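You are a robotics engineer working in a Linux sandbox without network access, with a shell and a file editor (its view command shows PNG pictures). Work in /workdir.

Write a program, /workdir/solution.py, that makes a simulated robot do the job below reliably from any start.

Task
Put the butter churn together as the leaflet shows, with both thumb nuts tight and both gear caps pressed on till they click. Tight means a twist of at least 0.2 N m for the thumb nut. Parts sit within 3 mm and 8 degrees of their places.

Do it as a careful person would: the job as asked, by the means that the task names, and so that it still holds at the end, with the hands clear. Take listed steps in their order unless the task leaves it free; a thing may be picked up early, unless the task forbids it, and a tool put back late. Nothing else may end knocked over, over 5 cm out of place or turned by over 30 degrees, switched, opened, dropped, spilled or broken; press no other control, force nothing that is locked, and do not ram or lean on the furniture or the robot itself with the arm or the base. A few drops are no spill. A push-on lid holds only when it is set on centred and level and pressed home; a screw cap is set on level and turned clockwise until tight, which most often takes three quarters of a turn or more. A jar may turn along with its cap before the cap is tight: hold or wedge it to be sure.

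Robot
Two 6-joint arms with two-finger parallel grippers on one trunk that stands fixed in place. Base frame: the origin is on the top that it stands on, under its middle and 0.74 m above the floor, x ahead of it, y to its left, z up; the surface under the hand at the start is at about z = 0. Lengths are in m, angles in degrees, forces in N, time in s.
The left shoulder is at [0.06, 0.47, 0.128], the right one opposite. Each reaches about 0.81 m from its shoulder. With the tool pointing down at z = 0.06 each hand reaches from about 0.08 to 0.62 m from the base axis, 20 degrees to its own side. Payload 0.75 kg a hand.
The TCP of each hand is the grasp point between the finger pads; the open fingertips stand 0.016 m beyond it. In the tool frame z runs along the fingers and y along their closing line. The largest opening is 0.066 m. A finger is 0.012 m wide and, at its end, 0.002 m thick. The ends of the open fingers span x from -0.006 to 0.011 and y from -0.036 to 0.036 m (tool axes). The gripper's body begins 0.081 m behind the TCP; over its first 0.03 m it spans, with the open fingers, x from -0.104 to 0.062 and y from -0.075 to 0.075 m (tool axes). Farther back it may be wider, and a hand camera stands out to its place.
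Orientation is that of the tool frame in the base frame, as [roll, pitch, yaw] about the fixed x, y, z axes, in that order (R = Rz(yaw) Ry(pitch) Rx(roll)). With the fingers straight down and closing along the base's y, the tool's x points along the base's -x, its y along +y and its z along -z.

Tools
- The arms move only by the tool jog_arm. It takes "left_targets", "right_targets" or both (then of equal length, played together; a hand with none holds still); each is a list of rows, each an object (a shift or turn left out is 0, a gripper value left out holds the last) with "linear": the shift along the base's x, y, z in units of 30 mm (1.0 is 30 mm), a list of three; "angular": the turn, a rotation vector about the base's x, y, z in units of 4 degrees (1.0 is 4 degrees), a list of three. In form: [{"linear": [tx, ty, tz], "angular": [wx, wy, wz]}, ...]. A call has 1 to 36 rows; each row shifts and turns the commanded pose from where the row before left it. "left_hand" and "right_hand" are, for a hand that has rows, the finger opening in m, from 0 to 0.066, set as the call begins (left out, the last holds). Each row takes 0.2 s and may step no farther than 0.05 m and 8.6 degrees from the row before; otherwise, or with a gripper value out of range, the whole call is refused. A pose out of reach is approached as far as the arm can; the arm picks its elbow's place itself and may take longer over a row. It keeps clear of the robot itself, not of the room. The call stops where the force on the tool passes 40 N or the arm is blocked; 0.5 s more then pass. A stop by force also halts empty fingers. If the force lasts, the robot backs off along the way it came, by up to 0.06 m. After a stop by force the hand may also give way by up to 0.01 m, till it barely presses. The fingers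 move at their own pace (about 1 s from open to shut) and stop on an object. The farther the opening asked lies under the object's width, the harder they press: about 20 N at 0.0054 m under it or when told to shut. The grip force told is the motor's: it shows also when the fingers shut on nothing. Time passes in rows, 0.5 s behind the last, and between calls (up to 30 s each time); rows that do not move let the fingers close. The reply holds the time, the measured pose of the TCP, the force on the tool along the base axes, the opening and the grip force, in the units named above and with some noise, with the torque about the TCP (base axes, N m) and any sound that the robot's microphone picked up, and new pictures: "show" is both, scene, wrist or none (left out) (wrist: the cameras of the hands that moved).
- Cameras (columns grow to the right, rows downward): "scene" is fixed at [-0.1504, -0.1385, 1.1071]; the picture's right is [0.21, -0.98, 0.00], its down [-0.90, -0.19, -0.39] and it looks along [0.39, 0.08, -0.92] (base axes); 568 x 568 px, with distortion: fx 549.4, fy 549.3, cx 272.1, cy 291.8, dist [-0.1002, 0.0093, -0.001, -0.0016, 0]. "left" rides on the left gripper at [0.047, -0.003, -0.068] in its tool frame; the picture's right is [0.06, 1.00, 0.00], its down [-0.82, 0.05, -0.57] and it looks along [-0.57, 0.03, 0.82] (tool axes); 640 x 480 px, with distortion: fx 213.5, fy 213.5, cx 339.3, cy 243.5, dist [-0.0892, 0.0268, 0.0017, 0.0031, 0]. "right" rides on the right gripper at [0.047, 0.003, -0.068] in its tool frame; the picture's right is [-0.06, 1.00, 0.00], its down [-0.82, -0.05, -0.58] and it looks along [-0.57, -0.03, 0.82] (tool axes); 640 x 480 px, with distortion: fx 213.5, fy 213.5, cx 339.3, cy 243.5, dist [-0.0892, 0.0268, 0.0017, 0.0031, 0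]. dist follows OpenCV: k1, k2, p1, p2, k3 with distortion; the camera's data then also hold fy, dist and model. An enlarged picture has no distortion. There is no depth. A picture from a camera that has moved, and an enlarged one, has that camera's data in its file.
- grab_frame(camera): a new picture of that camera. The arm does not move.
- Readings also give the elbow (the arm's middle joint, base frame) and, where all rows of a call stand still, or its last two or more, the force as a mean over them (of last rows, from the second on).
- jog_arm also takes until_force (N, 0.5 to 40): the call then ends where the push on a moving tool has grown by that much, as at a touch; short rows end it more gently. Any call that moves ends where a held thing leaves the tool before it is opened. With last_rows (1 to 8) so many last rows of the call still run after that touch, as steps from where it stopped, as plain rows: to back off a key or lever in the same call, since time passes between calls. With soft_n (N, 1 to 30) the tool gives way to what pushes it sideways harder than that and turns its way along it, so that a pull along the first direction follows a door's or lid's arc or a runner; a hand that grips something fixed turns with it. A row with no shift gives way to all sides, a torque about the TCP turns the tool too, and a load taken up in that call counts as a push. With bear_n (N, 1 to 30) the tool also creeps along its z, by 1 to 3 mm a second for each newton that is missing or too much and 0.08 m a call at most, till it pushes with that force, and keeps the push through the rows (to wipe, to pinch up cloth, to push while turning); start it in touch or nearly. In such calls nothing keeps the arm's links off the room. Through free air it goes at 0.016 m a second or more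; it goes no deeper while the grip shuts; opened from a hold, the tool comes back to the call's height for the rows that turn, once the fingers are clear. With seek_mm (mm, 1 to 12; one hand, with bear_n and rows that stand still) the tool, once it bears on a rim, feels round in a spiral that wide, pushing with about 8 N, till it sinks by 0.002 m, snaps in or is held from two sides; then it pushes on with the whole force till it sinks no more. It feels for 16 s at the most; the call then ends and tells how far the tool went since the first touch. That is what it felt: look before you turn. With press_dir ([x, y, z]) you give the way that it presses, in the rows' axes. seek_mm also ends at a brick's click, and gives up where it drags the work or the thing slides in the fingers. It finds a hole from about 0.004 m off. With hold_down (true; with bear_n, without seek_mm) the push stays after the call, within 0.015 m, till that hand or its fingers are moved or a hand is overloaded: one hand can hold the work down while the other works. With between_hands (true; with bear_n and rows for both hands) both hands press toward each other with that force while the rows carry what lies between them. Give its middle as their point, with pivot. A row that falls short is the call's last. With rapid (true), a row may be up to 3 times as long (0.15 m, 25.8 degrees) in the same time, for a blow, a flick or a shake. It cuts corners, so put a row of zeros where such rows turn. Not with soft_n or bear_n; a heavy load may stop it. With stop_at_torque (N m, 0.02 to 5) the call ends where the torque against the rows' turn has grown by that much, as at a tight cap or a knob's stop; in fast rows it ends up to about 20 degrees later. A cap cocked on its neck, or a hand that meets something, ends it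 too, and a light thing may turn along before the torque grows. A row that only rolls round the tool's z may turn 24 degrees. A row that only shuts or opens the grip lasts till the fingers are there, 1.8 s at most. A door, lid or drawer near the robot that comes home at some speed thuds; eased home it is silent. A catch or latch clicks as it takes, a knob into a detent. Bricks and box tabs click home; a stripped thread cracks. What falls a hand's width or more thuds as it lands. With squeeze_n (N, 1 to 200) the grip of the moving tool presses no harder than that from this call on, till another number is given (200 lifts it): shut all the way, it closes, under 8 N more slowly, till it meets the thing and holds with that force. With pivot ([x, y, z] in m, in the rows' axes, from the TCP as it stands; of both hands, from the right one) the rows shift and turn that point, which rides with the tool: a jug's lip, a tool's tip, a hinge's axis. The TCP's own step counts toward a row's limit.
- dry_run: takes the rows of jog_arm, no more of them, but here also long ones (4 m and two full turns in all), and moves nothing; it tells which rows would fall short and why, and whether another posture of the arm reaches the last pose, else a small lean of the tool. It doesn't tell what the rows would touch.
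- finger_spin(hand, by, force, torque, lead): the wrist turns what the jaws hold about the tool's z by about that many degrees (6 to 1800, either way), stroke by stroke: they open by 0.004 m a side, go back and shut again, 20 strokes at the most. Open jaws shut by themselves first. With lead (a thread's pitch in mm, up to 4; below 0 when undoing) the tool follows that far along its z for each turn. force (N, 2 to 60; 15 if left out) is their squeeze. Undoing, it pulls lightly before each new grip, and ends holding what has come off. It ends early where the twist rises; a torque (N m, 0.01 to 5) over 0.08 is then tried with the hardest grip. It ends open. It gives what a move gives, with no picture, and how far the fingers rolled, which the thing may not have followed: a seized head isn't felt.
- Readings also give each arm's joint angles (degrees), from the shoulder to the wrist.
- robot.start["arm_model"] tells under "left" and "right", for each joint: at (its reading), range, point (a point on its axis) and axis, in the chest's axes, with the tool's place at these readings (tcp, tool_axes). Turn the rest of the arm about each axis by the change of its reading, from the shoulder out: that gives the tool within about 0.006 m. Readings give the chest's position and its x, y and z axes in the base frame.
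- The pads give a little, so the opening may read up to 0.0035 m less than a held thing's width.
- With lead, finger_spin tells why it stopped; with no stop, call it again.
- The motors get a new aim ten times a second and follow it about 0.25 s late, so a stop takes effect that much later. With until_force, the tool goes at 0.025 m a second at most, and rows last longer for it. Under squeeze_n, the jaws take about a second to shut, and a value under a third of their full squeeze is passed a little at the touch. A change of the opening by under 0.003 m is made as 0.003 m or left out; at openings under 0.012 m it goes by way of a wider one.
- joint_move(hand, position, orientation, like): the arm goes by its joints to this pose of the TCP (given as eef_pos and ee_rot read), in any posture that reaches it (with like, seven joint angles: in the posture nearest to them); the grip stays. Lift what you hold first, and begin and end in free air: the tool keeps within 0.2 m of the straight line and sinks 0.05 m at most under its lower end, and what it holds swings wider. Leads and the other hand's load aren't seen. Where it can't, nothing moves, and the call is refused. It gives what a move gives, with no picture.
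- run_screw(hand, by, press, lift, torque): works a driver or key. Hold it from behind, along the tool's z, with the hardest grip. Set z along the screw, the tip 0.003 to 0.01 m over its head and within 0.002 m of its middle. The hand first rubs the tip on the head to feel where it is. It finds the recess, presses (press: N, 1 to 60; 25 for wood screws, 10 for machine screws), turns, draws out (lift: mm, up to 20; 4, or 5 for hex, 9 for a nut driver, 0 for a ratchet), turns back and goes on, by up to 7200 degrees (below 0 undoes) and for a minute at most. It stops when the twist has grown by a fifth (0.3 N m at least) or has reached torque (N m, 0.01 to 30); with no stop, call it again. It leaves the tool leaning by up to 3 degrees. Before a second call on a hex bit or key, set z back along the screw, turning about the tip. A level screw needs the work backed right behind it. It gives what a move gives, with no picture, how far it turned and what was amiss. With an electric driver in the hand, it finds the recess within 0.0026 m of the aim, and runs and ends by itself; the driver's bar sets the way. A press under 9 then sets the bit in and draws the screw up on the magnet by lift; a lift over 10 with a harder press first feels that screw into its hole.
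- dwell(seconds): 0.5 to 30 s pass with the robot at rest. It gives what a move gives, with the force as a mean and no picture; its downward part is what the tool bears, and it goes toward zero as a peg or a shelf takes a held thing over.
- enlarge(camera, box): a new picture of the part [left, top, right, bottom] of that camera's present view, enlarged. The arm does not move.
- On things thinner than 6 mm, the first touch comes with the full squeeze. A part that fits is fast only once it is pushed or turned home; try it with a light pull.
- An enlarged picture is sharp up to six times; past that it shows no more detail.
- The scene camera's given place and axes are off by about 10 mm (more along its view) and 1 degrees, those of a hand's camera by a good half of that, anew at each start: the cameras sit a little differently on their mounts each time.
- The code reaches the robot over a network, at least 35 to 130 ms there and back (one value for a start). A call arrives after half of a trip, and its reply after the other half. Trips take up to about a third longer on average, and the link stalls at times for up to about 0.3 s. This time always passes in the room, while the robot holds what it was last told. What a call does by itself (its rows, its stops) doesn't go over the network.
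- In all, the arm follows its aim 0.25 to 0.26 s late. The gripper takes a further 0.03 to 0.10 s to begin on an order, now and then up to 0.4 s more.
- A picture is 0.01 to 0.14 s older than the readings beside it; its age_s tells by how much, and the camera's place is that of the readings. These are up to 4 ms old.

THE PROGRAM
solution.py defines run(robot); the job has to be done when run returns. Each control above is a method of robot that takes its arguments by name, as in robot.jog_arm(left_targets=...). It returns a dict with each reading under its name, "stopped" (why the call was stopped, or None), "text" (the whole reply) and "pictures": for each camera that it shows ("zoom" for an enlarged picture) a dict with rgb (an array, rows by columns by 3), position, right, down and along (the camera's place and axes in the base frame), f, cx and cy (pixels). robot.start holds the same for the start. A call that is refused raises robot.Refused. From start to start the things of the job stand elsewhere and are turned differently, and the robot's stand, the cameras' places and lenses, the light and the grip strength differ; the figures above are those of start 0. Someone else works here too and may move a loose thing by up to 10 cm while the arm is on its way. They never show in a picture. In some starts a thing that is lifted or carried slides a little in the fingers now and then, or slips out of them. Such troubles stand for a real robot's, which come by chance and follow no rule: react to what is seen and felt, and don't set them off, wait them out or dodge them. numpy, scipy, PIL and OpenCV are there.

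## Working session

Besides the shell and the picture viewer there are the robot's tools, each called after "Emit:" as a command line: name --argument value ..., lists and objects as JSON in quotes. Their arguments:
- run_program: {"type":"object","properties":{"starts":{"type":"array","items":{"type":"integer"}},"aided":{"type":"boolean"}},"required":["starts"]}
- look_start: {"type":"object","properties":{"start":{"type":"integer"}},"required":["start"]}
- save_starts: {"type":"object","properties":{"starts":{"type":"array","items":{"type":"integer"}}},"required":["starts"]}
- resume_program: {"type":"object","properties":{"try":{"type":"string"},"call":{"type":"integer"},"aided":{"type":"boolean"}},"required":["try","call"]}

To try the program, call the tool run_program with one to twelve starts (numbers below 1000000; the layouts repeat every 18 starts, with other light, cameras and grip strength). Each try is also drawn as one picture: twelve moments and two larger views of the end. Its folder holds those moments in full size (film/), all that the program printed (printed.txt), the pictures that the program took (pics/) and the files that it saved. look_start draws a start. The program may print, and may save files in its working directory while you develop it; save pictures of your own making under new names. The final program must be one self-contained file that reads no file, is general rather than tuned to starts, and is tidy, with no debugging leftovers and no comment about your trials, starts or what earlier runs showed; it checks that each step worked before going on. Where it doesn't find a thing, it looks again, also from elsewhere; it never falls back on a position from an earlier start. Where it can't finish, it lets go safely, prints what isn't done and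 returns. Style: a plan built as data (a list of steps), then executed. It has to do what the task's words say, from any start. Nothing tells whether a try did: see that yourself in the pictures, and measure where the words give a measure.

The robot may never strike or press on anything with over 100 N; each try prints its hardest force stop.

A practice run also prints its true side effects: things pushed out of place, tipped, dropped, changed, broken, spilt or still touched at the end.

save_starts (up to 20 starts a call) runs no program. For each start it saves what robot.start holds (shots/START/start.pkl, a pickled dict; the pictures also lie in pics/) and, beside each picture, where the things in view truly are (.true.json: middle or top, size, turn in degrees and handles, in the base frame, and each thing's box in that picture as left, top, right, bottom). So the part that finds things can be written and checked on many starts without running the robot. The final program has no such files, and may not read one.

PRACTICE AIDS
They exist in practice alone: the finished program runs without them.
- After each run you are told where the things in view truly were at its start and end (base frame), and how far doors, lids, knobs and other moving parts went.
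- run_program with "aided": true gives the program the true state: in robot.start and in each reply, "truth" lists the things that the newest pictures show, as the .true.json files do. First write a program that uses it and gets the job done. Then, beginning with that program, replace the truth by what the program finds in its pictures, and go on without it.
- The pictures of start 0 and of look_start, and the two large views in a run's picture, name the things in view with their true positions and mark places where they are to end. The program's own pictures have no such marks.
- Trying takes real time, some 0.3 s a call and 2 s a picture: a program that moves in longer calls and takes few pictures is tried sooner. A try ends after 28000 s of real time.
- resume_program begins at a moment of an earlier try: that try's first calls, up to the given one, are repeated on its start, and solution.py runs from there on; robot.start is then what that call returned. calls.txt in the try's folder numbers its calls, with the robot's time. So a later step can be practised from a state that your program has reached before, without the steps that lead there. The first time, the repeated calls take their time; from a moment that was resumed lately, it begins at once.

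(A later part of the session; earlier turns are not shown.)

```bash
cd /workdir && cat src/60_scene.py src/70_measure.py src/72_search.py
```

```text
# ---------------------------------------------------------------- the table and the ways over it

@dataclass(eq=False)
class Thing:
    """A part. While an arm holds it, `grip` is its pose in that arm's tool frame and `origin` where it
    lay. It is `seen_by` the arm that has measured it since it was last touched, and `fitted` once
    it has been seen on its seat."""

    kind: Kind
    place: np.ndarray
    grip: np.ndarray = None
    origin: np.ndarray = None
    fitted: bool = False
    seen_by: Arm = None
    tries: int = 0

    @property
    def middle(self):
        return apply(self.place, self.kind.middle)

    @property
    def tilt(self):
        return angle_between(self.place[:3, 2], Z)


def placed(frame, balls):
    return np.c_[apply(frame, balls[:, :3]), balls[:, 3]]


BOARD_BALLS = {name: shape.balls() for name, shape in BOARDS.items()}
BOARD_BALLS["dasher board"] = np.vstack([BOARD_BALLS["dasher board"], HOLDER_SHAPE.balls()])
LEAFLET_BALLS = np.array([(0.454 * up + 6, y, 0.891 * up, 8) for up in range(0, 300, 14) for y in range(-210, 211, 15)])
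ROBOT_BALLS = np.array([(0, 0, z, 60 if z < 60 else 35) for z in range(0, 500, 20)]
                       + [(60 + x, side * 470 + y, z, 10) for side in (1, -1) for radius, z in ((98, 10), (60, 45), (60, 70))
                          for x, y in polar(radius, np.arange(0, 360, 8))])


class Scene:
    """What is known of the table: the fixed things, the parts and the arms."""

    def __init__(self, robot):
        self.robot = robot
        self.arms = [Arm(robot, "left"), Arm(robot, "right")]
        self.boards = {}
        self.clutter = np.zeros((0, 4))
        self.things = []
        self.seated = {}
        self.false_hints = []
        self.misses = []
        self.surveys = 0

    def fitted(self, kind=None):
        return [thing for thing in self.things if thing.fitted and kind in (None, thing.kind)]

    def loose(self, kind):
        return [thing for thing in self.things if thing.kind is kind and thing not in self.seated.values()]

    def doubt(self, kind, arm, tool):
        """A cost for a grip that is like those that have failed."""
        return 4 * sum((other, hand) == (kind, arm) and np.linalg.norm(change(tried, tool)[3:]) < 0.5 for other, hand, tried in self.misses)

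    def obstacles(self, *without):
        balls = [ROBOT_BALLS, self.clutter] + [placed(place, BOARD_BALLS[name]) for name, place in self.boards.items()]
        return np.vstack(balls + [placed(thing.place, thing.kind.balls) for thing in self.things
                                  if thing.grip is None and thing not in without])

    def ground(self, points):
        """The height of the table, board or plate under the points."""
        heights = np.zeros(np.shape(points)[:-1])
        slabs = [(place, BOARD_SIZES[name], BOARD_HEIGHT) for name, place in self.boards.items()]
        for place, size, top in slabs + [(stand.place, PLATE_SIZE, PLATE_TOP) for stand in self.fitted(STAND)]:
            heights[np.all(np.abs(apply(inverse(place), points)[..., :2]) < np.array(size) / 2, -1)] = top
        return heights

    def room(self, hulls, frame, obstacles):
        """How far those solids are from the nearest obstacle or from the ground."""
        corners = apply(frame, np.vstack([hull.corners for hull in hulls]))
        near = obstacles[np.all((obstacles[:, :3] > corners.min(0) - 70) & (obstacles[:, :3] < corners.max(0) + 70), 1)]
        local = apply(inverse(frame), near[:, :3])
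        return min(np.min(corners[:, 2] - self.ground(corners)),
                   *(np.min(hull.distance(local) - near[:, 3], initial=40) for hull in hulls))

    def body_room(self, arm, tool, obstacles):
        upper, fore, _ = arm.linkage.frames(arm.angles(tool))
        tall = obstacles[obstacles[:, 2] > 90]
        return min(self.room(GRIPPER_BODY, tool, obstacles), *(self.room([ARM_LINK], link, tall) for link in (upper, fore)))

    def travel_room(self, arm, tool, obstacles):
        rooms = [self.body_room(arm, tool, obstacles), self.room(fingers(round(max(arm.opening, arm.jaws))), tool, obstacles)]
        rooms += [self.room([arm.load.kind.hull], tool @ arm.load.grip, obstacles)] if arm.load else []
        return min(rooms)

    def route(self, arm, goal):
        """The lowest way to the goal that keeps clear of everything, as legs of joint angles."""
        obstacles = self.obstacles()
        ends = [arm.tool, goal]
        rooms = [self.travel_room(arm, end, obstacles) for end in ends]
        best, best_margin = None, -np.inf
        for height, inward in product((0, 80, 120, 160, 200, 240, 280, 310), (0, 90)):
            high = [arm.raised(end, height, inward) for end in ends]
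            stops = [arm.angles(end) for end in (ends[0], *high, goal)]
            legs = [arm.sweep(first, last) for first, last in zip(stops, stops[1:]) if np.abs(last - first).max() > 0.01]
            margin = np.inf
            for angles in sum(legs, []):
                tool = arm.linkage.tool(angles + arm.offsets)
                needed = min(25, *(room + 0.2 * gap(tool, end) - 2 for room, end in zip(rooms, ends)))
                margin = min(margin, self.travel_room(arm, tool, obstacles) - needed)
                if margin < min(best_margin, 0):
                    break
            if margin > best_margin:
                best, best_margin = legs, margin
            if margin >= 0:
                break
        return best

    def travel(self, arm, goal, jaws=None):
        """Takes the arm to the goal, once the other arm is out of the way."""
        self.park(self.arms[arm is self.arms[0]])
        self.move(arm, goal, jaws)

    def move(self, arm, goal, jaws=None):
        if jaws is not None:
            arm.jaws = jaws
        arm.follow([arm.linkage.tool(angles) for leg in self.route(arm, goal) for angles in leg + leg[-1:]] or [arm.reading], jaws)
        if gap(arm.tool, goal) > 30:
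            raise Setback(f"the {arm.name} arm did not get where it was going")

    def park(self, arm):
        goal = upright((240, np.sign(arm.linkage.shoulder[1]) * 540, 260))
        if gap(arm.tool, goal) > 30:
            self.move(arm, goal, 66)


# ---------------------------------------------------------------- close looks

CLOSE, FAR = (16, 10, 7, 5, 3), (6, 4, 3, 2.5, 2)


def merit(found):
    return (found.score - 0.15) * found.count ** 0.4


def best_fit(views, shape, guesses, prior, reach, screens=(), reaches=CLOSE):
    """The best of the fits from each guess and from its likeliest shifts by up to `reach` mm."""
    starts = [(guess, guess) for guess in guesses if len(guesses) < 20]
    shifted = [(score, guess, place) for guess in guesses if reach for score, place in slide(views[0], shape, guess, reach, screens, keep=2)]
    starts += [entry[1:] for entry in sorted(shifted, key=lambda entry: -entry[0])[:24]]
    rough = [(fit(views, shape, place, prior, reaches[:2], screens, guess), guess) for guess, place in starts or [(guesses[0],) * 2]]
    rough.sort(key=lambda pair: -merit(pair[0]))
    fine = [fit(views, shape, found.place, prior, reaches[2:], screens, guess) for found, guess in rough[:5]]
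    for found in fine:
        singles = [fit([view], shape, found.place, firmness(0.5, 0.5, 0.3, 0.3), reaches[2:], screens) for view in views]
        found.score = sum(single.score * single.count for single in singles) / (sum(single.count for single in singles) + 1e-9)
    return max(fine, key=merit)


def spun(kind, place):
    """The place, and those near it that a fit could not tell from it by itself."""
    return [place @ turn(Z, spin) for spin in ((0, -kind.ripple / 3, kind.ripple / 3) if 0 < kind.ripple < 45 else (0,))]


def insight(view, shape, place, point, radius):
    """How much the shape's edges near that point tell of its position, as an information matrix."""
    trace = Trace(view, shape, place, limit=400)
    if not len(trace.points):
        return 1e-3 * np.eye(3)
    near = np.exp(-np.sum((apply(place, trace.points) - point) ** 2, 1) / radius ** 2)
    slopes = trace.jacobian(place)[:, :3]
    return (slopes.T * trace.weight * near) @ slopes + 1e-3 * np.eye(3)


def stereo(scene, arm, base, shape, place, points, radius):
    """Takes pictures of the shape round each of the points, from those two poses near `base` that
    tell most. The last ones taken come first."""
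    obstacles, options = scene.obstacles(), []
    for offset in [(0, 0), *polar(22, np.arange(4) * 90), *polar(45, np.arange(8) * 45 + 22), *polar(75, np.arange(8) * 45)]:
        tools = (shift(*offset, up) @ base for up in (0, 20, 45, 80))
        tool = next((t for t in tools if arm.slack(t) > 2 and scene.travel_room(arm, t, obstacles) > 17), None)
        if tool is not None:
            options.append((tool, np.array([insight(arm.foreseen(tool), shape, place, point, 0.7 * radius) for point in points])))
    pairs = sorted(combinations(options, 2), key=lambda two: np.einsum("kii", np.linalg.inv(two[0][1] + two[1][1])))
    pair = next((two for two in pairs[:40] if all(arm.reaches(tool) for tool, _ in two)), None)
    if pair is None:
        raise Setback("there is no place to look from")
    views = []
    for tool, _ in sorted(pair, key=lambda option: -gap(option[0], base)):
        scene.travel(arm, tool)
        views += [arm.picture(point, radius) for point in points]
    return views[::-1]


def spins(kind):
    """Turns about the part's axis, so many that a fit from one of them finds the true one."""
    span = kind.period or kind.ripple
    return [turn(Z, spin) for spin in np.arange(0, span, np.clip(kind.ripple / 3, span / 32, 15))] if span else [np.eye(4)]


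def tumbles(kind):
    """Turns to all the directions that the part's axis may have."""
    count = int(np.clip(0.12 * kind.size ** 2, 70, 400)) if kind.tumble > 45 else 170
    heights = 1 - 2 * (np.arange(count) + 0.5) / count
    directions = np.c_[polar(np.sqrt(1 - heights ** 2), 137.508 * np.arange(count)), heights]
    rolls = spins(kind)[:{GEAR: 3, NUT: 1, SHAFT: 1}.get(kind)]
    return [swing(Z, direction) @ roll for direction in directions if angle_between(direction, Z) < kind.tumble + 3 for roll in rolls]


def find_pose(views, kind, middle, turns, reach, screens=(), reaches=CLOSE):
    """Finds how a part of that kind lies near that point."""
    guesses = [pose(middle) @ axes @ pose(-kind.middle) for axes in turns]
    found = best_fit(views, kind.shape, guesses, firmness(10, 10, 12, 8), reach, screens, reaches)
    return best_fit(views, kind.shape, [found.place @ spin for spin in spins(kind)] + spun(kind, found.place)[1:],
                    firmness(4, 4, 5, 5), 2 * (len(spins(kind)) > 15), screens, reaches)


def measure_loose(scene, arm, thing, base):
    """Finds how a loose part lies, and makes sure that it is the right part."""
    kind = thing.kind
    views = stereo(scene, arm, base, kind.shape, thing.place, [thing.middle], 1.15 * kind.size + 16)
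    screens = [(other.kind.shape, other.place) for other in scene.fitted() if gap(other.place, thing.place) < 200]
    level = [*spins(kind), *[turn(X, 180)] * (kind.tumble == 180 and kind is not SHAFT)]
    found = max(best_fit(views, kind.shape, spun(kind, thing.place), firmness(10, 5, 8, 8), 18, screens),
                find_pose(views, kind, thing.middle, level, 18, screens), key=merit)
    if found.score < 0.55 or kind.size < 20 and angle_between(found.place[:3, 2], Z) > 4:
        found = max(found, find_pose(views, kind, thing.middle, tumbles(kind), 18, screens), key=merit)
    middle = apply(found.place, kind.middle)
    rivals = [find_pose(views, other, middle, [pose(axes=found.place) @ spin for spin in spins(other)[:3]], 4, screens)
              for other in LOOKALIKES if kind in LOOKALIKES and other is not kind]
    twins = [other for other in scene.fitted(kind) if np.linalg.norm(other.middle - middle) < 8]
    if found.score < 0.4 or twins or any(rival.score > found.score + 0.05 for rival in rivals):
        scene.false_hints.append((kind, thing.middle))
        raise Lost(f"the {kind.name} is not where it was seen")
    thing.place, thing.seen_by = kind.alike(found.place, np.eye(4)), arm


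def measure_load(arm):
    """Finds how the part sits in the fingers; False if it cannot be made out."""
    thing, kind = arm.load, arm.load.kind
    if arm.opening < min(kind.width, kind.height) - 5:
        arm.unload()
        raise Lost(f"the {kind.name} is not in the fingers")
    view = arm.picture(apply(arm.tool @ thing.grip, kind.middle), 1.3 * kind.size + 4)
    view.screens = [screen for screen in view.screens if screen[0] is not kind.shape]
    found = best_fit([view], kind.shape, spun(kind, view.tool @ thing.grip), firmness(2, 2, 4, 5), 6)
    if found.score < 0.5:
        pivots = [pose(PAD) @ turn(Y, tip) @ pose(-PAD) for tip in (-32, -20, -10, 10, 20, 32)]
        found = max(found, best_fit([view], kind.shape, [view.tool @ pivot @ thing.grip for pivot in pivots],
                                    firmness(4, 4, 6, 6), 10), key=merit)
    if found.score > 0.3:
        thing.grip = inverse(view.tool) @ kind.alike(found.place, view.tool @ thing.grip)
    thing.place = view.tool @ thing.grip
    return found.score > 0.3


def churn_shape(scene):
    """All that is put together so far, in the stand's frame."""
    stand, *parts = scene.fitted()
    shape = STAND.shape
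    for part in parts:
        within = inverse(stand.place) @ part.place
        shape = shape.joined(part.kind.shape, pose(within[:3, 3]) @ turn(Z, heading(within)))
    return shape


def measure_churn(scene, views, spin, reach, screens=()):
    """Finds the place of the stand with all that is on it; `spin` is how well its turn is known."""
    stand = scene.fitted(STAND)[0]
    level = pose(stand.place[:3, 3]) @ turn(Z, heading(stand.place))
    found = best_fit(views, churn_shape(scene), [level], firmness(reach / 2, 1.5, 0.05, spin), reach, screens)
    if found.score < 0.25:
        raise Lost("the stand is not where it was")
    move_churn(scene, found.place)


def move_churn(scene, place):
    correction = place @ inverse(scene.fitted(STAND)[0].place)
    for thing in {*scene.fitted(), *scene.seated.values()}:
        thing.place = correction @ thing.place


def measure_fitted(scene, views, thing, guesses, prior, reach):
    screens = [(other.kind.shape, other.place) for other in scene.fitted() if other is not thing]
    return best_fit(views, thing.kind.shape, guesses, prior, reach, screens)


# ---------------------------------------------------------------- searching the table

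LOOKOUTS = ((280, 620, 15), (300, 470, 0), (170, 330, 0), (330, 290, 45), (350, 100, -10), (200, 90, -50), (250, 260, -80))
HUES = {"red": (1.09, 0.05, 0.3), "green": (-0.85, -0.43, 0.3), "blue": (-0.46, 0.75, 0.25),
        "brass": (0.02, -0.5, 0.18), "white": (-0.14, 0.28, 0.1), "table": (0.03, 0.02, 0.13), "drab": (0.03, 0.02, 0.35)}


def look_around(scene):
    """A round of pictures from both hands; each round is taken from somewhat other places."""
    dx, dy = polar(25 * (scene.surveys > 0), 137.5 * scene.surveys)
    swivel = 15 * ((scene.surveys + 1) % 3 - 1)
    scene.surveys += 1
    views = []
    for arm in scene.arms:
        scene.park(arm)
    for arm, side in zip(scene.arms, (1, -1)):
        for x, y, azimuth in LOOKOUTS:
            if arm.mount_score < 0.8:
                locate_camera(arm)
            scene.travel(arm, upright((x + dx, side * y + dy, 255), side * azimuth + swivel), 66)
            views.append(arm.survey_picture())
    return views


def tones(scene, views):
    """For each view an image of redness, blueness and brightness, as compared with the table's."""
    sides = [place[1, 3] for place in scene.boards.values()]
    table = Map((100, min(sides) - 150), (460, max(sides) + 150), 8)
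    bare = scene.ground(np.dstack([table.points, table.points[..., :1]])) == 0
    mixer = np.float32([[1, 0, 1 / 3], [-1, -1, 1 / 3], [0, 1, 1 / 3]])
    images = [np.log(view.blurred(0.6) + 8) @ mixer for view in views]
    samples = {arm: [] for arm in scene.arms}
    for view, image in zip(views, images):
        flat, seen = table.sample(view, image, 0)
        samples[view.arm].append(flat[seen & bare])
    medians = {arm: np.median(np.vstack(found), 0) for arm, found in samples.items()}
    return [image - medians[view.arm] for view, image in zip(views, images)]


def on_feet(scene, points, margin):
    feet = [(arm.linkage.shoulder, 100) for arm in scene.arms] + [(0 * Z, 60)]
    return np.any([np.linalg.norm(points[..., :2] - foot[:2], axis=-1) < radius + margin for foot, radius in feet], 0)


class Chart(Map):
    """What a round of pictures shows at one height, seen from above: how much each spot has each
    hue and, as "wood", how much it stands out from its ground."""

    def __init__(self, scene, views, images, low, high, height):
        super().__init__(low, high, 2)
        self.height = height
        self.ground = scene.ground(np.dstack([self.points, self.points[..., :1]])).astype(np.float32)
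        plain = cv2.morphologyEx(self.ground, cv2.MORPH_GRADIENT, np.ones((9, 9))) == 0
        self.cues, total = dict.fromkeys([*HUES, "wood"], 0), 0.02
        for view, image in zip(views, images):
            flat, seen = self.sample(view, image, height)
            redness, blueness, light = np.moveaxis(flat, 2, 0)
            weight = seen / (1 + np.sum((self.points - view.eye[:2]) ** 2, 2, dtype=np.float32) / (view.eye[2] - height) ** 2) ** 3
            total += weight
            for hue, (red, blue, spread) in HUES.items():
                self.cues[hue] += weight * np.exp(-((redness - red) ** 2 + (blueness - blue) ** 2) / (2 * spread ** 2))
            board = self.ground == BOARD_HEIGHT
            for region in (seen & board, seen & ~board):
                light = light - region * (np.median(light[region]) if region.any() else 0)
            level = cv2.medianBlur(np.clip(128 + 100 * light * seen, 0, 255).astype(np.uint8), 35) / 100 - 1.28
            self.cues["wood"] += weight * np.where(plain, np.clip(np.abs(light - level) / 0.22 - 0.25, 0, 1), 0.15)
        self.cues = {name: np.float32(cue / total) for name, cue in self.cues.items()}
        self.cues["foreign"], dyed = (np.float32(1 - 0.02 / total - self.cues[hue]) for hue in ("table", "drab"))
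        self.cues["brass"] += 0.4 * self.cues["white"]
        busy = ((dyed > 0.5) | (self.cues["wood"] > 0.5) & (self.ground == 0)) & ~on_feet(scene, self.points, 15)
        self.cloth = np.uint8(busy)
        for operation, size in ((cv2.MORPH_CLOSE, 13), (cv2.MORPH_OPEN, 21)):
            self.cloth = cv2.morphologyEx(self.cloth, operation, cv2.getStructuringElement(cv2.MORPH_ELLIPSE, (size, size)))

    def match(self, cue, shape, reach):
        """How much more of the cue lies where the shape is 1 than where it is -1, for each spot."""
        stencil = self.stencil(shape, reach)
        stencil = np.where(stencil > 0, 1 / np.sum(stencil > 0), stencil / np.sum(stencil < 0))
        return cv2.filter2D(self.cues[cue], -1, stencil, borderType=cv2.BORDER_CONSTANT)

    def hints(self, kind):
        """Score, middle and turn of the spots that look like a part of that kind."""
        turns = {PADDLE: spins(kind), SHAFT: [turn(Z, spin) @ turn(Y, 90) for spin in range(0, 180, 9)]}.get(kind, [np.eye(4)])

        def outline(axes):
            def shape(points):
                local = apply(inverse(axes), np.c_[points.reshape(-1, 2), np.full(points[..., 0].size, -100)]) + kind.middle
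                inside = kind.shape.hides(local, 1e6 * axes[2, :3]).reshape(points.shape[:2])
                away = cv2.distanceTransform(np.uint8(~inside), cv2.DIST_L2, 3) * self.pitch
                return inside - 1.0 * ((away > 5) & (away < 16))
            return shape

        scores = np.array([self.match(kind.hue, outline(axes), int(kind.size) + 16) for axes in turns])
        best = scores.max(0)
        cells = np.argwhere((best == cv2.dilate(best, np.ones((13, 13)))) & (best > 0.1))
        heights = self.ground + (5 if kind is SHAFT else kind.height / 2) if self.height < 20 else 0 * best + self.height
        return [(best[i, j], np.r_[self.points[i, j], heights[i, j]], turns[scores[:, i, j].argmax()]) for i, j in cells]


def nearest_views(views, point, count=3):
    seeing = [view for view in views if view.shows(np.array([point]))[0]] or views
    return sorted(seeing, key=lambda view: np.linalg.norm(view.eye - point))[:count]


def find_stand(scene, views):
    """The stand is looked for where it was or, at first, between the boards."""
    if scene.fitted():
        guesses = [scene.fitted(STAND)[0].place @ turn(Z, spin) for spin in range(-30, 31, 6)]
    else:
        middle = np.mean([place[:3, 3] for place in scene.boards.values()], 0)
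        guesses = [pose(middle) @ turn(Z, spin) for spin in range(-132, -45, 6)]
        scene.things.insert(0, Thing(STAND, guesses[0], fitted=True))
    near, shape, starts = nearest_views(views, guesses[0][:3, 3], 6), churn_shape(scene), []
    for view in near:
        slid = sorted((hit for guess in guesses for hit in slide(view, shape, guess, 130)), key=lambda hit: -hit[0])
        starts += [shift(*view.on_level(view.project(apply(place, 20 * Z)), 20)[:2]) @ pose(axes=place) for _, place in slid[:3]]
    found = best_fit(near[:5], shape, starts or guesses, firmness(15, 1, 0.1, 5), 0, reaches=(10, 6, 4, 3, 2))
    if found.score < 0.25:
        raise Lost("the stand is not to be seen")
    move_churn(scene, found.place)


def find_leaflet(chart):
    """The place of the middle of the leaflet's foot."""
    def foot(spin):
        def shape(points):
            ahead, aside = np.moveaxis(points @ turn(Z, spin)[:2, :2], -1, 0)
            behind, within = (ahead > 4) & (ahead < 40), np.abs(aside) < 205
            return (behind & within) - 1.0 * (within & (ahead < -4) & (ahead > -40) | behind & (np.abs(np.abs(aside) - 270) < 50))
        return shape

    turns = range(-15, 16, 3)
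    scores = np.array([chart.match("foreign", foot(spin), 330) for spin in turns]) * (chart.points[..., 0] > 400)
    spin, *cell = np.unravel_index(scores.argmax(), scores.shape)
    return shift(*chart.points[tuple(cell)] - [4, 0]) @ turn(Z, turns[spin])


def out_of_bounds(scene, leaflet, points):
    """Which points lie on the robot's feet or behind the leaflet's foot."""
    ahead, aside, _ = apply(inverse(leaflet), points).T
    return (ahead > 0) & (np.abs(aside) < 260) | on_feet(scene, points, 5)


def find_clutter(scene, chart, leaflet):
    """Balls for the leaflet and for other large things that have no part in the job."""
    heights = np.minimum(3 * chart.pitch * cv2.distanceTransform(chart.cloth, cv2.DIST_L2, 3), 55)[::5, ::5]
    points = np.dstack([chart.points[::5, ::5], heights - 5])[heights > 0]
    keep = ~out_of_bounds(scene, leaflet, points)
    for thing in scene.things:
        keep &= np.linalg.norm((points - thing.middle)[:, :2], axis=1) > thing.kind.size + 25
    return np.vstack([placed(leaflet, LEAFLET_BALLS), np.c_[points[keep], np.full(keep.sum(), 5)]])


def find_parts(scene, views, charts, leaflet, wanted):
    """Puts a thing into the scene for each of the kinds, at its likeliest spot."""
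    stand = scene.fitted(STAND)[0]
    cloth = cv2.blur(np.float32(charts[0].cloth), (35, 35))

    def credit(kind, score, middle):
        taken = [other for other in scene.things if (kind.hue in (other.kind.hue, "wood") or {kind, other.kind} <= {*LOOKALIKES, WHEEL})
                 and np.linalg.norm(other.middle - middle) < (8 if other.fitted and middle[2] > 20 else other.kind.radius + 8)]
        bearing = kind is BUSHING and middle[2] < 110 and np.linalg.norm((middle - stand.middle)[:2]) < 62
        if taken or bearing or out_of_bounds(scene, leaflet, middle):
            return 0
        cell = tuple(np.clip((middle[:2] - charts[0].low) / charts[0].pitch, 0, np.array(cloth.shape) - 1).astype(int))
        amid_cloth = cloth[cell] ** 2 * (kind not in (LID, WHEEL) and middle[2] < 25)
        doubts = sum(other is kind and np.linalg.norm(point - middle) < 15 for other, point in scene.false_hints)
        return score * 0.3 ** (doubts + 3 * amid_cloth + (middle[2] > 25) / 3)

    def sightings(kind):
        hints = [hint for chart in (charts if kind.hue != "wood" else charts[:1]) for hint in chart.hints(kind)]
        if kind is SHAFT:
            hints.append((1, apply(scene.boards["dasher board"], (*HOLDER, HOLDER_FLOOR)) + kind.middle, np.eye(4)))
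        rated = sorted(((credit(kind, *hint[:2]), *hint[1:]) for hint in hints), key=lambda hint: -hint[0])
        for rating, middle, axes in [hint for hint in rated[:7] if hint[0] > 0.05 * rated[0][0]]:
            turns = [axes, axes @ turn(Y, 180)] if axes[2, 2] < 0.5 else [axes] if kind is PADDLE else spins(kind)
            guesses = [pose(middle) @ axes @ pose(-kind.middle) for axes in turns]
            found = best_fit(nearest_views(views, middle), kind.shape, guesses, firmness(5, 3, 3, 6), 8, reaches=FAR)
            yield np.log(found.score * rating + 1e-6), Thing(kind, found.place)

    def worth(choice):
        things = [thing for _, thing in choice if thing]
        clashes = sum(np.linalg.norm(a.middle - b.middle) < a.kind.radius + 4 for a, b in combinations(things, 2))
        return sum(value for value, _ in choice) - 100 * clashes

    for group in ((LID,), (WHEEL,), (CAP,), (SPACER,), LOOKALIKES, (SHAFT,), (PADDLE,)):
        seen = {kind: [*sightings(kind), (-20, None)] for kind in group if kind in wanted}
        choice = max(product(*(seen[kind] for kind in wanted if kind in group)), key=worth)
        scene.things += [thing for _, thing in choice if thing]


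def study(scene, views, wanted):
    find_stand(scene, views)
    scene.things = [thing for thing in scene.things if thing.fitted or thing in scene.seated.values()]
    images = tones(scene, views)
    middle = scene.fitted(STAND)[0].middle[:2]
    charts = [Chart(scene, views, images, (10, -830), (640, 830), 15)]
    if scene.surveys > 1:
        charts += [Chart(scene, views, images, middle - 130, middle + 130, height) for height in (32, 60, 85, 110, 135, 155)]
    leaflet = find_leaflet(charts[0])
    find_parts(scene, views, charts, leaflet, wanted)
    scene.clutter = find_clutter(scene, charts[0], leaflet)
    return charts, leaflet


def survey(scene, wanted):
    """Looks over the whole table for the boards, the stand, the leaflet and the wanted kinds of parts."""
    views = look_around(scene)
    boards, score = calibrate(scene.arms, views)
    if score < 0.3:
        raise Lost("the boards are not to be seen")
    scene.boards = boards
    study(scene, views, wanted)
```

```bash
cd /workdir && cat src/75_ways.py src/80_hands.py
```

```text
# ---------------------------------------------------------------- choosing arm and grip

LEANS = (0, 10, -10, 20, -20, 30, -30, 40, -40, 50, -50, 70, -70, 90, -90, 110, -110, 135, -135)


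@dataclass
class Way:
    """How a part is to be carried: `grip` is its pose in the tool frame, `end` where it is let go.
    That is its seat if the way is `direct`, or else a spot where it can be taken anew."""

    cost: float = np.inf
    arm: Arm = None
    grip: np.ndarray = None
    jaws: float = 0.0
    end: np.ndarray = None
    direct: bool = False


def slant(tool):
    return angle_between(tool[:3, 2], -Z)


def laid(kind, spot, axes):
    """The part with those axes, resting on that spot."""
    x, y, _ = apply(axes, kind.middle)
    return pose(spot) @ shift(-x, -y, -apply(axes, kind.hull.corners)[:, 2].min()) @ axes


class Planner:
    """Weighs the ways to take a part and to put it somewhere."""

    def __init__(self, scene, thing):
        self.scene, self.thing, self.kind = scene, thing, thing.kind
        self.obstacles = scene.obstacles(thing)
        self.known = {}

    def strain(self, arm, tool, rise, jaws):
        """What it costs to come down to that pose from `rise` mm above: little where the arm is far
        from its limits and from all obstacles."""
        key = (arm.name, rise, jaws, *np.round(tool[:3] * [20, 20, 20, 1]).ravel())
            tools = tool, shift(z=rise) @ tool
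            slack = min(map(arm.slack, tools))
            body = slack > 2 and min(self.scene.body_room(arm, end, self.obstacles) for end in tools)
            tips = body > 7 and self.scene.room(fingers(round(jaws)), tool, self.obstacles)
            twist = np.abs(arm.angles(tool)[[3, 5]]) @ [1 / 60, 1 / 120]
            self.known[key] = 20 / slack + 30 / body + 3 / tips + twist + (slant(tool) / 20) ** 2 if tips > 0.8 else np.inf

    def best_pose(self, tools, rise, jaws):
        """The arm that gets to one of those poses most easily, and that pose."""
        options = [(self.strain(arm, tool, rise, jaws) + gap(arm.tool, tool) / 150, arm, tool)
                   for arm, tool in product(self.scene.arms, tools)]
        for cost, arm, tool in sorted(options, key=lambda option: option[0])[:20]:
            if cost < np.inf and arm.reaches(tool):
                return arm, tool
        raise Setback(f"no hand gets to the {self.kind.name}")

    def best_end(self, arm, grip, ends):
        """The cheapest of the ends, which come as cost, place and height of the approach."""
        back = inverse(grip)
        return min(((cost + self.strain(arm, end @ back, rise, self.kind.width + 8), end) for cost, end, rise in ends),
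                   key=lambda pair: pair[0], default=(np.inf, None))

    def holds(self, start):
        """The tool poses that pinch the part in that place, each with the cost of its lean against
        the part's axis. The fingertips are kept off the ground."""
        kind = self.kind
        tips = np.vstack(finger_points(FINGER_EDGE[1:4], kind.width))
        for lean, azimuth in product(LEANS, kind.azimuths):
            point = kind.grip + 3 * np.sin(np.radians(abs(lean))) * (abs(lean) < 60) * Z
            point[2] = point[2] if abs(lean) <= 90 else kind.height - point[2]
            tool = start @ upright(point, azimuth, lean) @ pose(-PAD)
            if slant(tool) < 56:
                corners = apply(tool, tips)
                lift = max(0, 1.2 - np.min(corners[:, 2] - self.scene.ground(corners)))
                if lift < apply(start, point)[2] - corners[:, 2].min() - 2.3:
                    yield (lean / 20) ** 2 + 2 * (lean < 0), shift(z=lift) @ tool

    def best_way(self, start, ends_for, limit=np.inf):
        """The cheapest way from that place to one of the ends that a grip allows."""
        scene, kind, best = self.scene, self.kind, Way(limit)
        own = placed(start, kind.balls)
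        for (cost, tool), arm in product(sorted(self.holds(start), key=lambda hold: hold[0] + (slant(hold[1]) / 20) ** 2), scene.arms):
            if start is self.thing.place:
                cost += 2 * (self.thing.seen_by not in (arm, None)) + scene.doubt(kind, arm, tool)
            if cost + (slant(tool) / 20) ** 2 + 3 > best.cost:
                continue
            strain, jaws = min((self.strain(arm, tool, 40, kind.width + play) + 30 / play, kind.width + play) for play in (16, 9))
            if cost + strain + 2 < best.cost and all(scene.room(fingers(round(jaws)), shift(z=up) @ tool, own) > 0.8 for up in (0, 6, 14)):
                grip = inverse(tool) @ start
                last, end = self.best_end(arm, grip, ends_for(grip))
                if cost + strain + last < best.cost and all(map(arm.reaches, (tool, shift(z=40) @ tool, end @ inverse(grip)))):
                    best = Way(cost + strain + last, arm, grip, jaws, end)
        return best

    def spots(self, seat):
        """Bare places on the table or a board, those best for a change of grip first."""
        scene, radius = self.scene, max(self.kind.radius, self.kind.height / 2)
        sides = [place[1, 3] for place in scene.boards.values()]
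        points = Map((120, min(sides) - 60), (420, max(sides) + 60), 15).points.reshape(-1, 2)
        points = np.c_[points, scene.ground(np.c_[points, 0 * points[:, 0]])]
        tall = np.clip(self.obstacles[:, 2] - 30, 0, 100) * 0.4
        free = np.array([np.min(np.linalg.norm(self.obstacles[:, :2] - p[:2], axis=1) - self.obstacles[:, 3] - tall) for p in points])

        def effort(*places):
            return np.min([np.max(np.broadcast_arrays(*(np.linalg.norm((p - arm.linkage.shoulder)[..., :2], axis=-1) + extra
                                                        for p, extra in places), 520), 0) for arm in scene.arms], 0)

        rating = (effort((self.thing.middle, 0), (points, 0)) + 2 * effort((points, 0), (seat[:3, 3], 30))
                  - np.minimum(free - radius, 45) + 0.05 * np.linalg.norm(points - self.thing.middle, axis=1))
        rating[(free < radius + 14) | (points[:, 2] > BOARD_HEIGHT)] = np.inf
        while np.isfinite(rating.min()):
            spot = points[rating.argmin()]
            rating[np.linalg.norm(points - spot, axis=1) < 40] = np.inf
            yield spot

    def rest(self, spot, seat):
        """How the part best waits on that spot: turned as on its seat or, the shaft, lying with its top toward the robot."""
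        return laid(self.kind, spot, turn(Y, -90) if self.kind is SHAFT else turn(Z, heading(seat)))

    def ends_on(self, spot, seat, grip):
        """Ways to set the part down there: at its best rest or, where the grip forbids that, as nearly so as can be."""
        back, rest = inverse(grip), self.rest(spot, seat)
        for tip in (0, 20, 40, 65, 90)[::-1 if self.kind is SHAFT else 1]:
            tipped = min((turn(back[:3, 1], sign * tip) for sign in (1, -1)), key=lambda axes: slant(axes @ back))
            if slant(tipped @ back) < 56:
                for spin in range(0, 360, 15):
                    end = laid(self.kind, spot, turn(Z, spin) @ tipped)
                    askew = angle_between(end[:3, 2], rest[:3, 2]) / 12, abs(wrapped(spin - heading(seat))) / 30
                    yield askew[0] ** 2 + askew[1] ** 2 * (self.kind.period == 360) + 5 * end[0, 2] * (tip > 45), end, 30
                if slant(tipped @ back) < 40:
                    break

    def plan(self, seat):
        """The best way to the seat, or to a spot from which the rest is easier."""
        start, place = self.thing.place, seat.place(self.scene)
        best = self.best_way(start, lambda grip: seat.ends(place))
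        best.direct, total = True, best.cost - 8
        for spot in islice(self.spots(place), 4 * (best.cost > 18)):
            onward = self.best_way(self.rest(spot, place), lambda grip: seat.ends(place), total - 5)
            first = onward.arm and self.best_way(start, lambda grip: self.ends_on(spot, place, grip), total - onward.cost)
            if first and first.arm:
                best, total = first, first.cost + onward.cost
        return best


# ---------------------------------------------------------------- taking and setting down

class Descent:
    """Lowers a tool on the plumb line through its goal. The arm is soft, so it has met something
    when it falls behind its command."""

    def __init__(self, arm, goal):
        self.arm, self.goal = arm, goal
        self.behind = 0.0

    @property
    def height(self):
        return self.arm.tool[2, 3] - self.goal[2, 3]

    @property
    def astray(self):
        return np.linalg.norm(self.arm.tool[:2, 3] - self.goal[:2, 3])

    def step(self, down, steering=0.5):
        before, miss = self.height, change(self.arm.tool, self.goal)
        self.arm.nudge(np.r_[steering * miss[:2], -down], 0.5 * miss[3:] * (steering > 0))
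        self.behind = max(0.0, self.behind + down - (before - self.height))

    def approach(self, height, within):
        """Comes down through free air to that height, and at most `within` mm off the line."""
        for retreat in (10, 10, 0):
            for _ in range(16):
                room = self.height - height
                if room < 1.5 and self.astray < within or room < -1:
                    break
                self.step(np.clip(room / (1.5 if self.astray < within else 3), 0, 10), 0.6)
            self.behind = 0.0
            if self.astray < within or not retreat:
                return
            self.arm.nudge(retreat * Z)

    def sink(self, height, stride=3.0, steering=0.0, patience=8.0):
        """Goes on down to that height; False if something stops the tool first."""
        force = self.arm.force[2]
        while self.height > height + 0.4:
            if self.behind > patience or self.arm.force[2] > force + patience:
                return False
            self.step(np.clip(self.height - height + 0.5, 1.5, stride), steering * (self.behind < 3))
            self.behind *= 0.9
        return True

    def wiggle(self, point, degrees):
        """Turns to and fro about the plumb line through that point, and keeps the push meanwhile."""
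        arm, before = self.arm, self.height
        arm.follow([arm.told(pose(point) @ turn(Z, degrees * np.sin(phase)) @ pose(-point) @ arm.tool)
                    for phase in np.linspace(0, 2 * np.pi, 21)[1:]])
        self.behind = max(0.0, self.behind - (before - self.height))

    def ease(self, extra=0.0):
        self.arm.nudge((self.behind + extra) * Z)
        self.behind = 0.0


def headroom(thing):
    """How far above its grip the tool has to be for the fingertips to clear the part."""
    return apply(thing.place, thing.kind.hull.corners)[:, 2].max() + 8 - apply(thing.place, thing.kind.grip)[2]


def overlooking(point):
    return [upright(point, azimuth, lean) for azimuth in range(-180, 180, 20) for lean in (0, 20, 40)]


def look_at(scene, thing, way):
    """Looks closely at a loose part, if there is a way to take it then from above that grip."""
    if way.arm:
        arm, hover = way.arm, shift(z=headroom(thing) + 20) @ thing.place @ inverse(way.grip)
    else:
        arm, hover = Planner(scene, thing).best_pose(overlooking(thing.middle + (thing.kind.size + 45) * Z), 0, 66)
    scene.travel(arm, hover, 66)
    measure_loose(scene, arm, thing, hover)


def lift_clear(scene, arm):
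    """Lifts the held part straight up, off any guide that it may be on."""
    thing = arm.load
    corners, obstacles = apply(arm.tool @ thing.grip, thing.kind.hull.corners), scene.obstacles()
    below = np.linalg.norm(obstacles[:, :2] - corners[:, :2].mean(0), axis=1) < thing.kind.radius
    rise = np.max(obstacles[below, 2], initial=0) + 15 - corners[:, 2].min()
    arm.go(shift(z=np.clip(rise, 20, 140)) @ arm.tool, 8)


def take(scene, thing, way):
    """Pinches the part and lifts it."""
    arm, tool, rise = way.arm, thing.place @ inverse(way.grip), headroom(thing)
    scene.misses.append((thing.kind, arm, tool))
    scene.travel(arm, shift(z=rise + 16) @ tool, way.jaws)
    thing.seen_by = None
    descent = Descent(arm, tool)
    descent.approach(rise, 1.5)
    if not descent.sink(-0.2, 6, 0.5) and descent.height > 2.5:
        raise Setback(f"the fingers met something beside the {thing.kind.name}")
    descent.ease()
    thing.origin, thing.grip, arm.load = thing.place, inverse(arm.tool) @ thing.place, thing
    arm.grip(0)
    measure_load(arm)
    lift_clear(scene, arm)


def let_go(arm, height):
    """Opens the fingers a little and draws them straight up to that height."""
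    width = arm.load.kind.width if arm.load else arm.opening
    arm.unload()
    arm.grip(width + 8)
    arm.go(shift(z=max(height - arm.tool[2, 3], 10)) @ arm.tool, 12)


def set_down(scene, arm, end):
    scene.travel(arm, shift(z=42) @ end @ inverse(arm.load.grip))
    measure_load(arm)
    descent = Descent(arm, end @ inverse(arm.load.grip))
    descent.approach(24, 1.2)
    descent.sink(6, 6, 0.5)
    descent.sink(-8, patience=5)
    descent.ease()
    let_go(arm, arm.tool[2, 3] + 35)


def put_aside(scene, arm, seat):
    """Puts the held part back where it stood or, if it did not stand or has slid, on a bare spot."""
    lift_clear(scene, arm)
    thing, place = arm.load, seat.place(scene)
    planner, end = Planner(scene, thing), thing.origin
    stood = angle_between(end[:3, 2], Z) < 8 and end[2, 3] < PLATE_TOP + 5
    if not stood or planner.best_end(arm, thing.grip, [(0, end, 30)])[0] == np.inf:
        options = (planner.best_end(arm, thing.grip, planner.ends_on(spot, place, thing.grip)) for spot in planner.spots(place))
        end = next((other for cost, other in options if cost < np.inf and arm.reaches(other @ inverse(thing.grip))), end)
    set_down(scene, arm, end)


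def fetch(scene, seat):
    """Takes a part for that seat in a grip that suits it, setting it down on the way where that
    helps. Gives the arm that holds it."""
    place = seat.place(scene)
    thing = min(scene.loose(seat.kind), key=lambda thing: gap(thing.place, place) + 1000 * thing.tries)
    thing.tries += 1
    for _ in range(10):
        way = Planner(scene, thing).plan(seat)
        if thing.seen_by is None or way.arm not in (thing.seen_by, None):
            look_at(scene, thing, way)
        elif way.arm:
            take(scene, thing, way)
            if way.direct:
                return way.arm
            set_down(scene, way.arm, way.end)
            scene.misses.pop()
        else:
            break
    thing.seen_by = None
    raise Setback(f"no hand can bring the {thing.kind.name} to its place")
```

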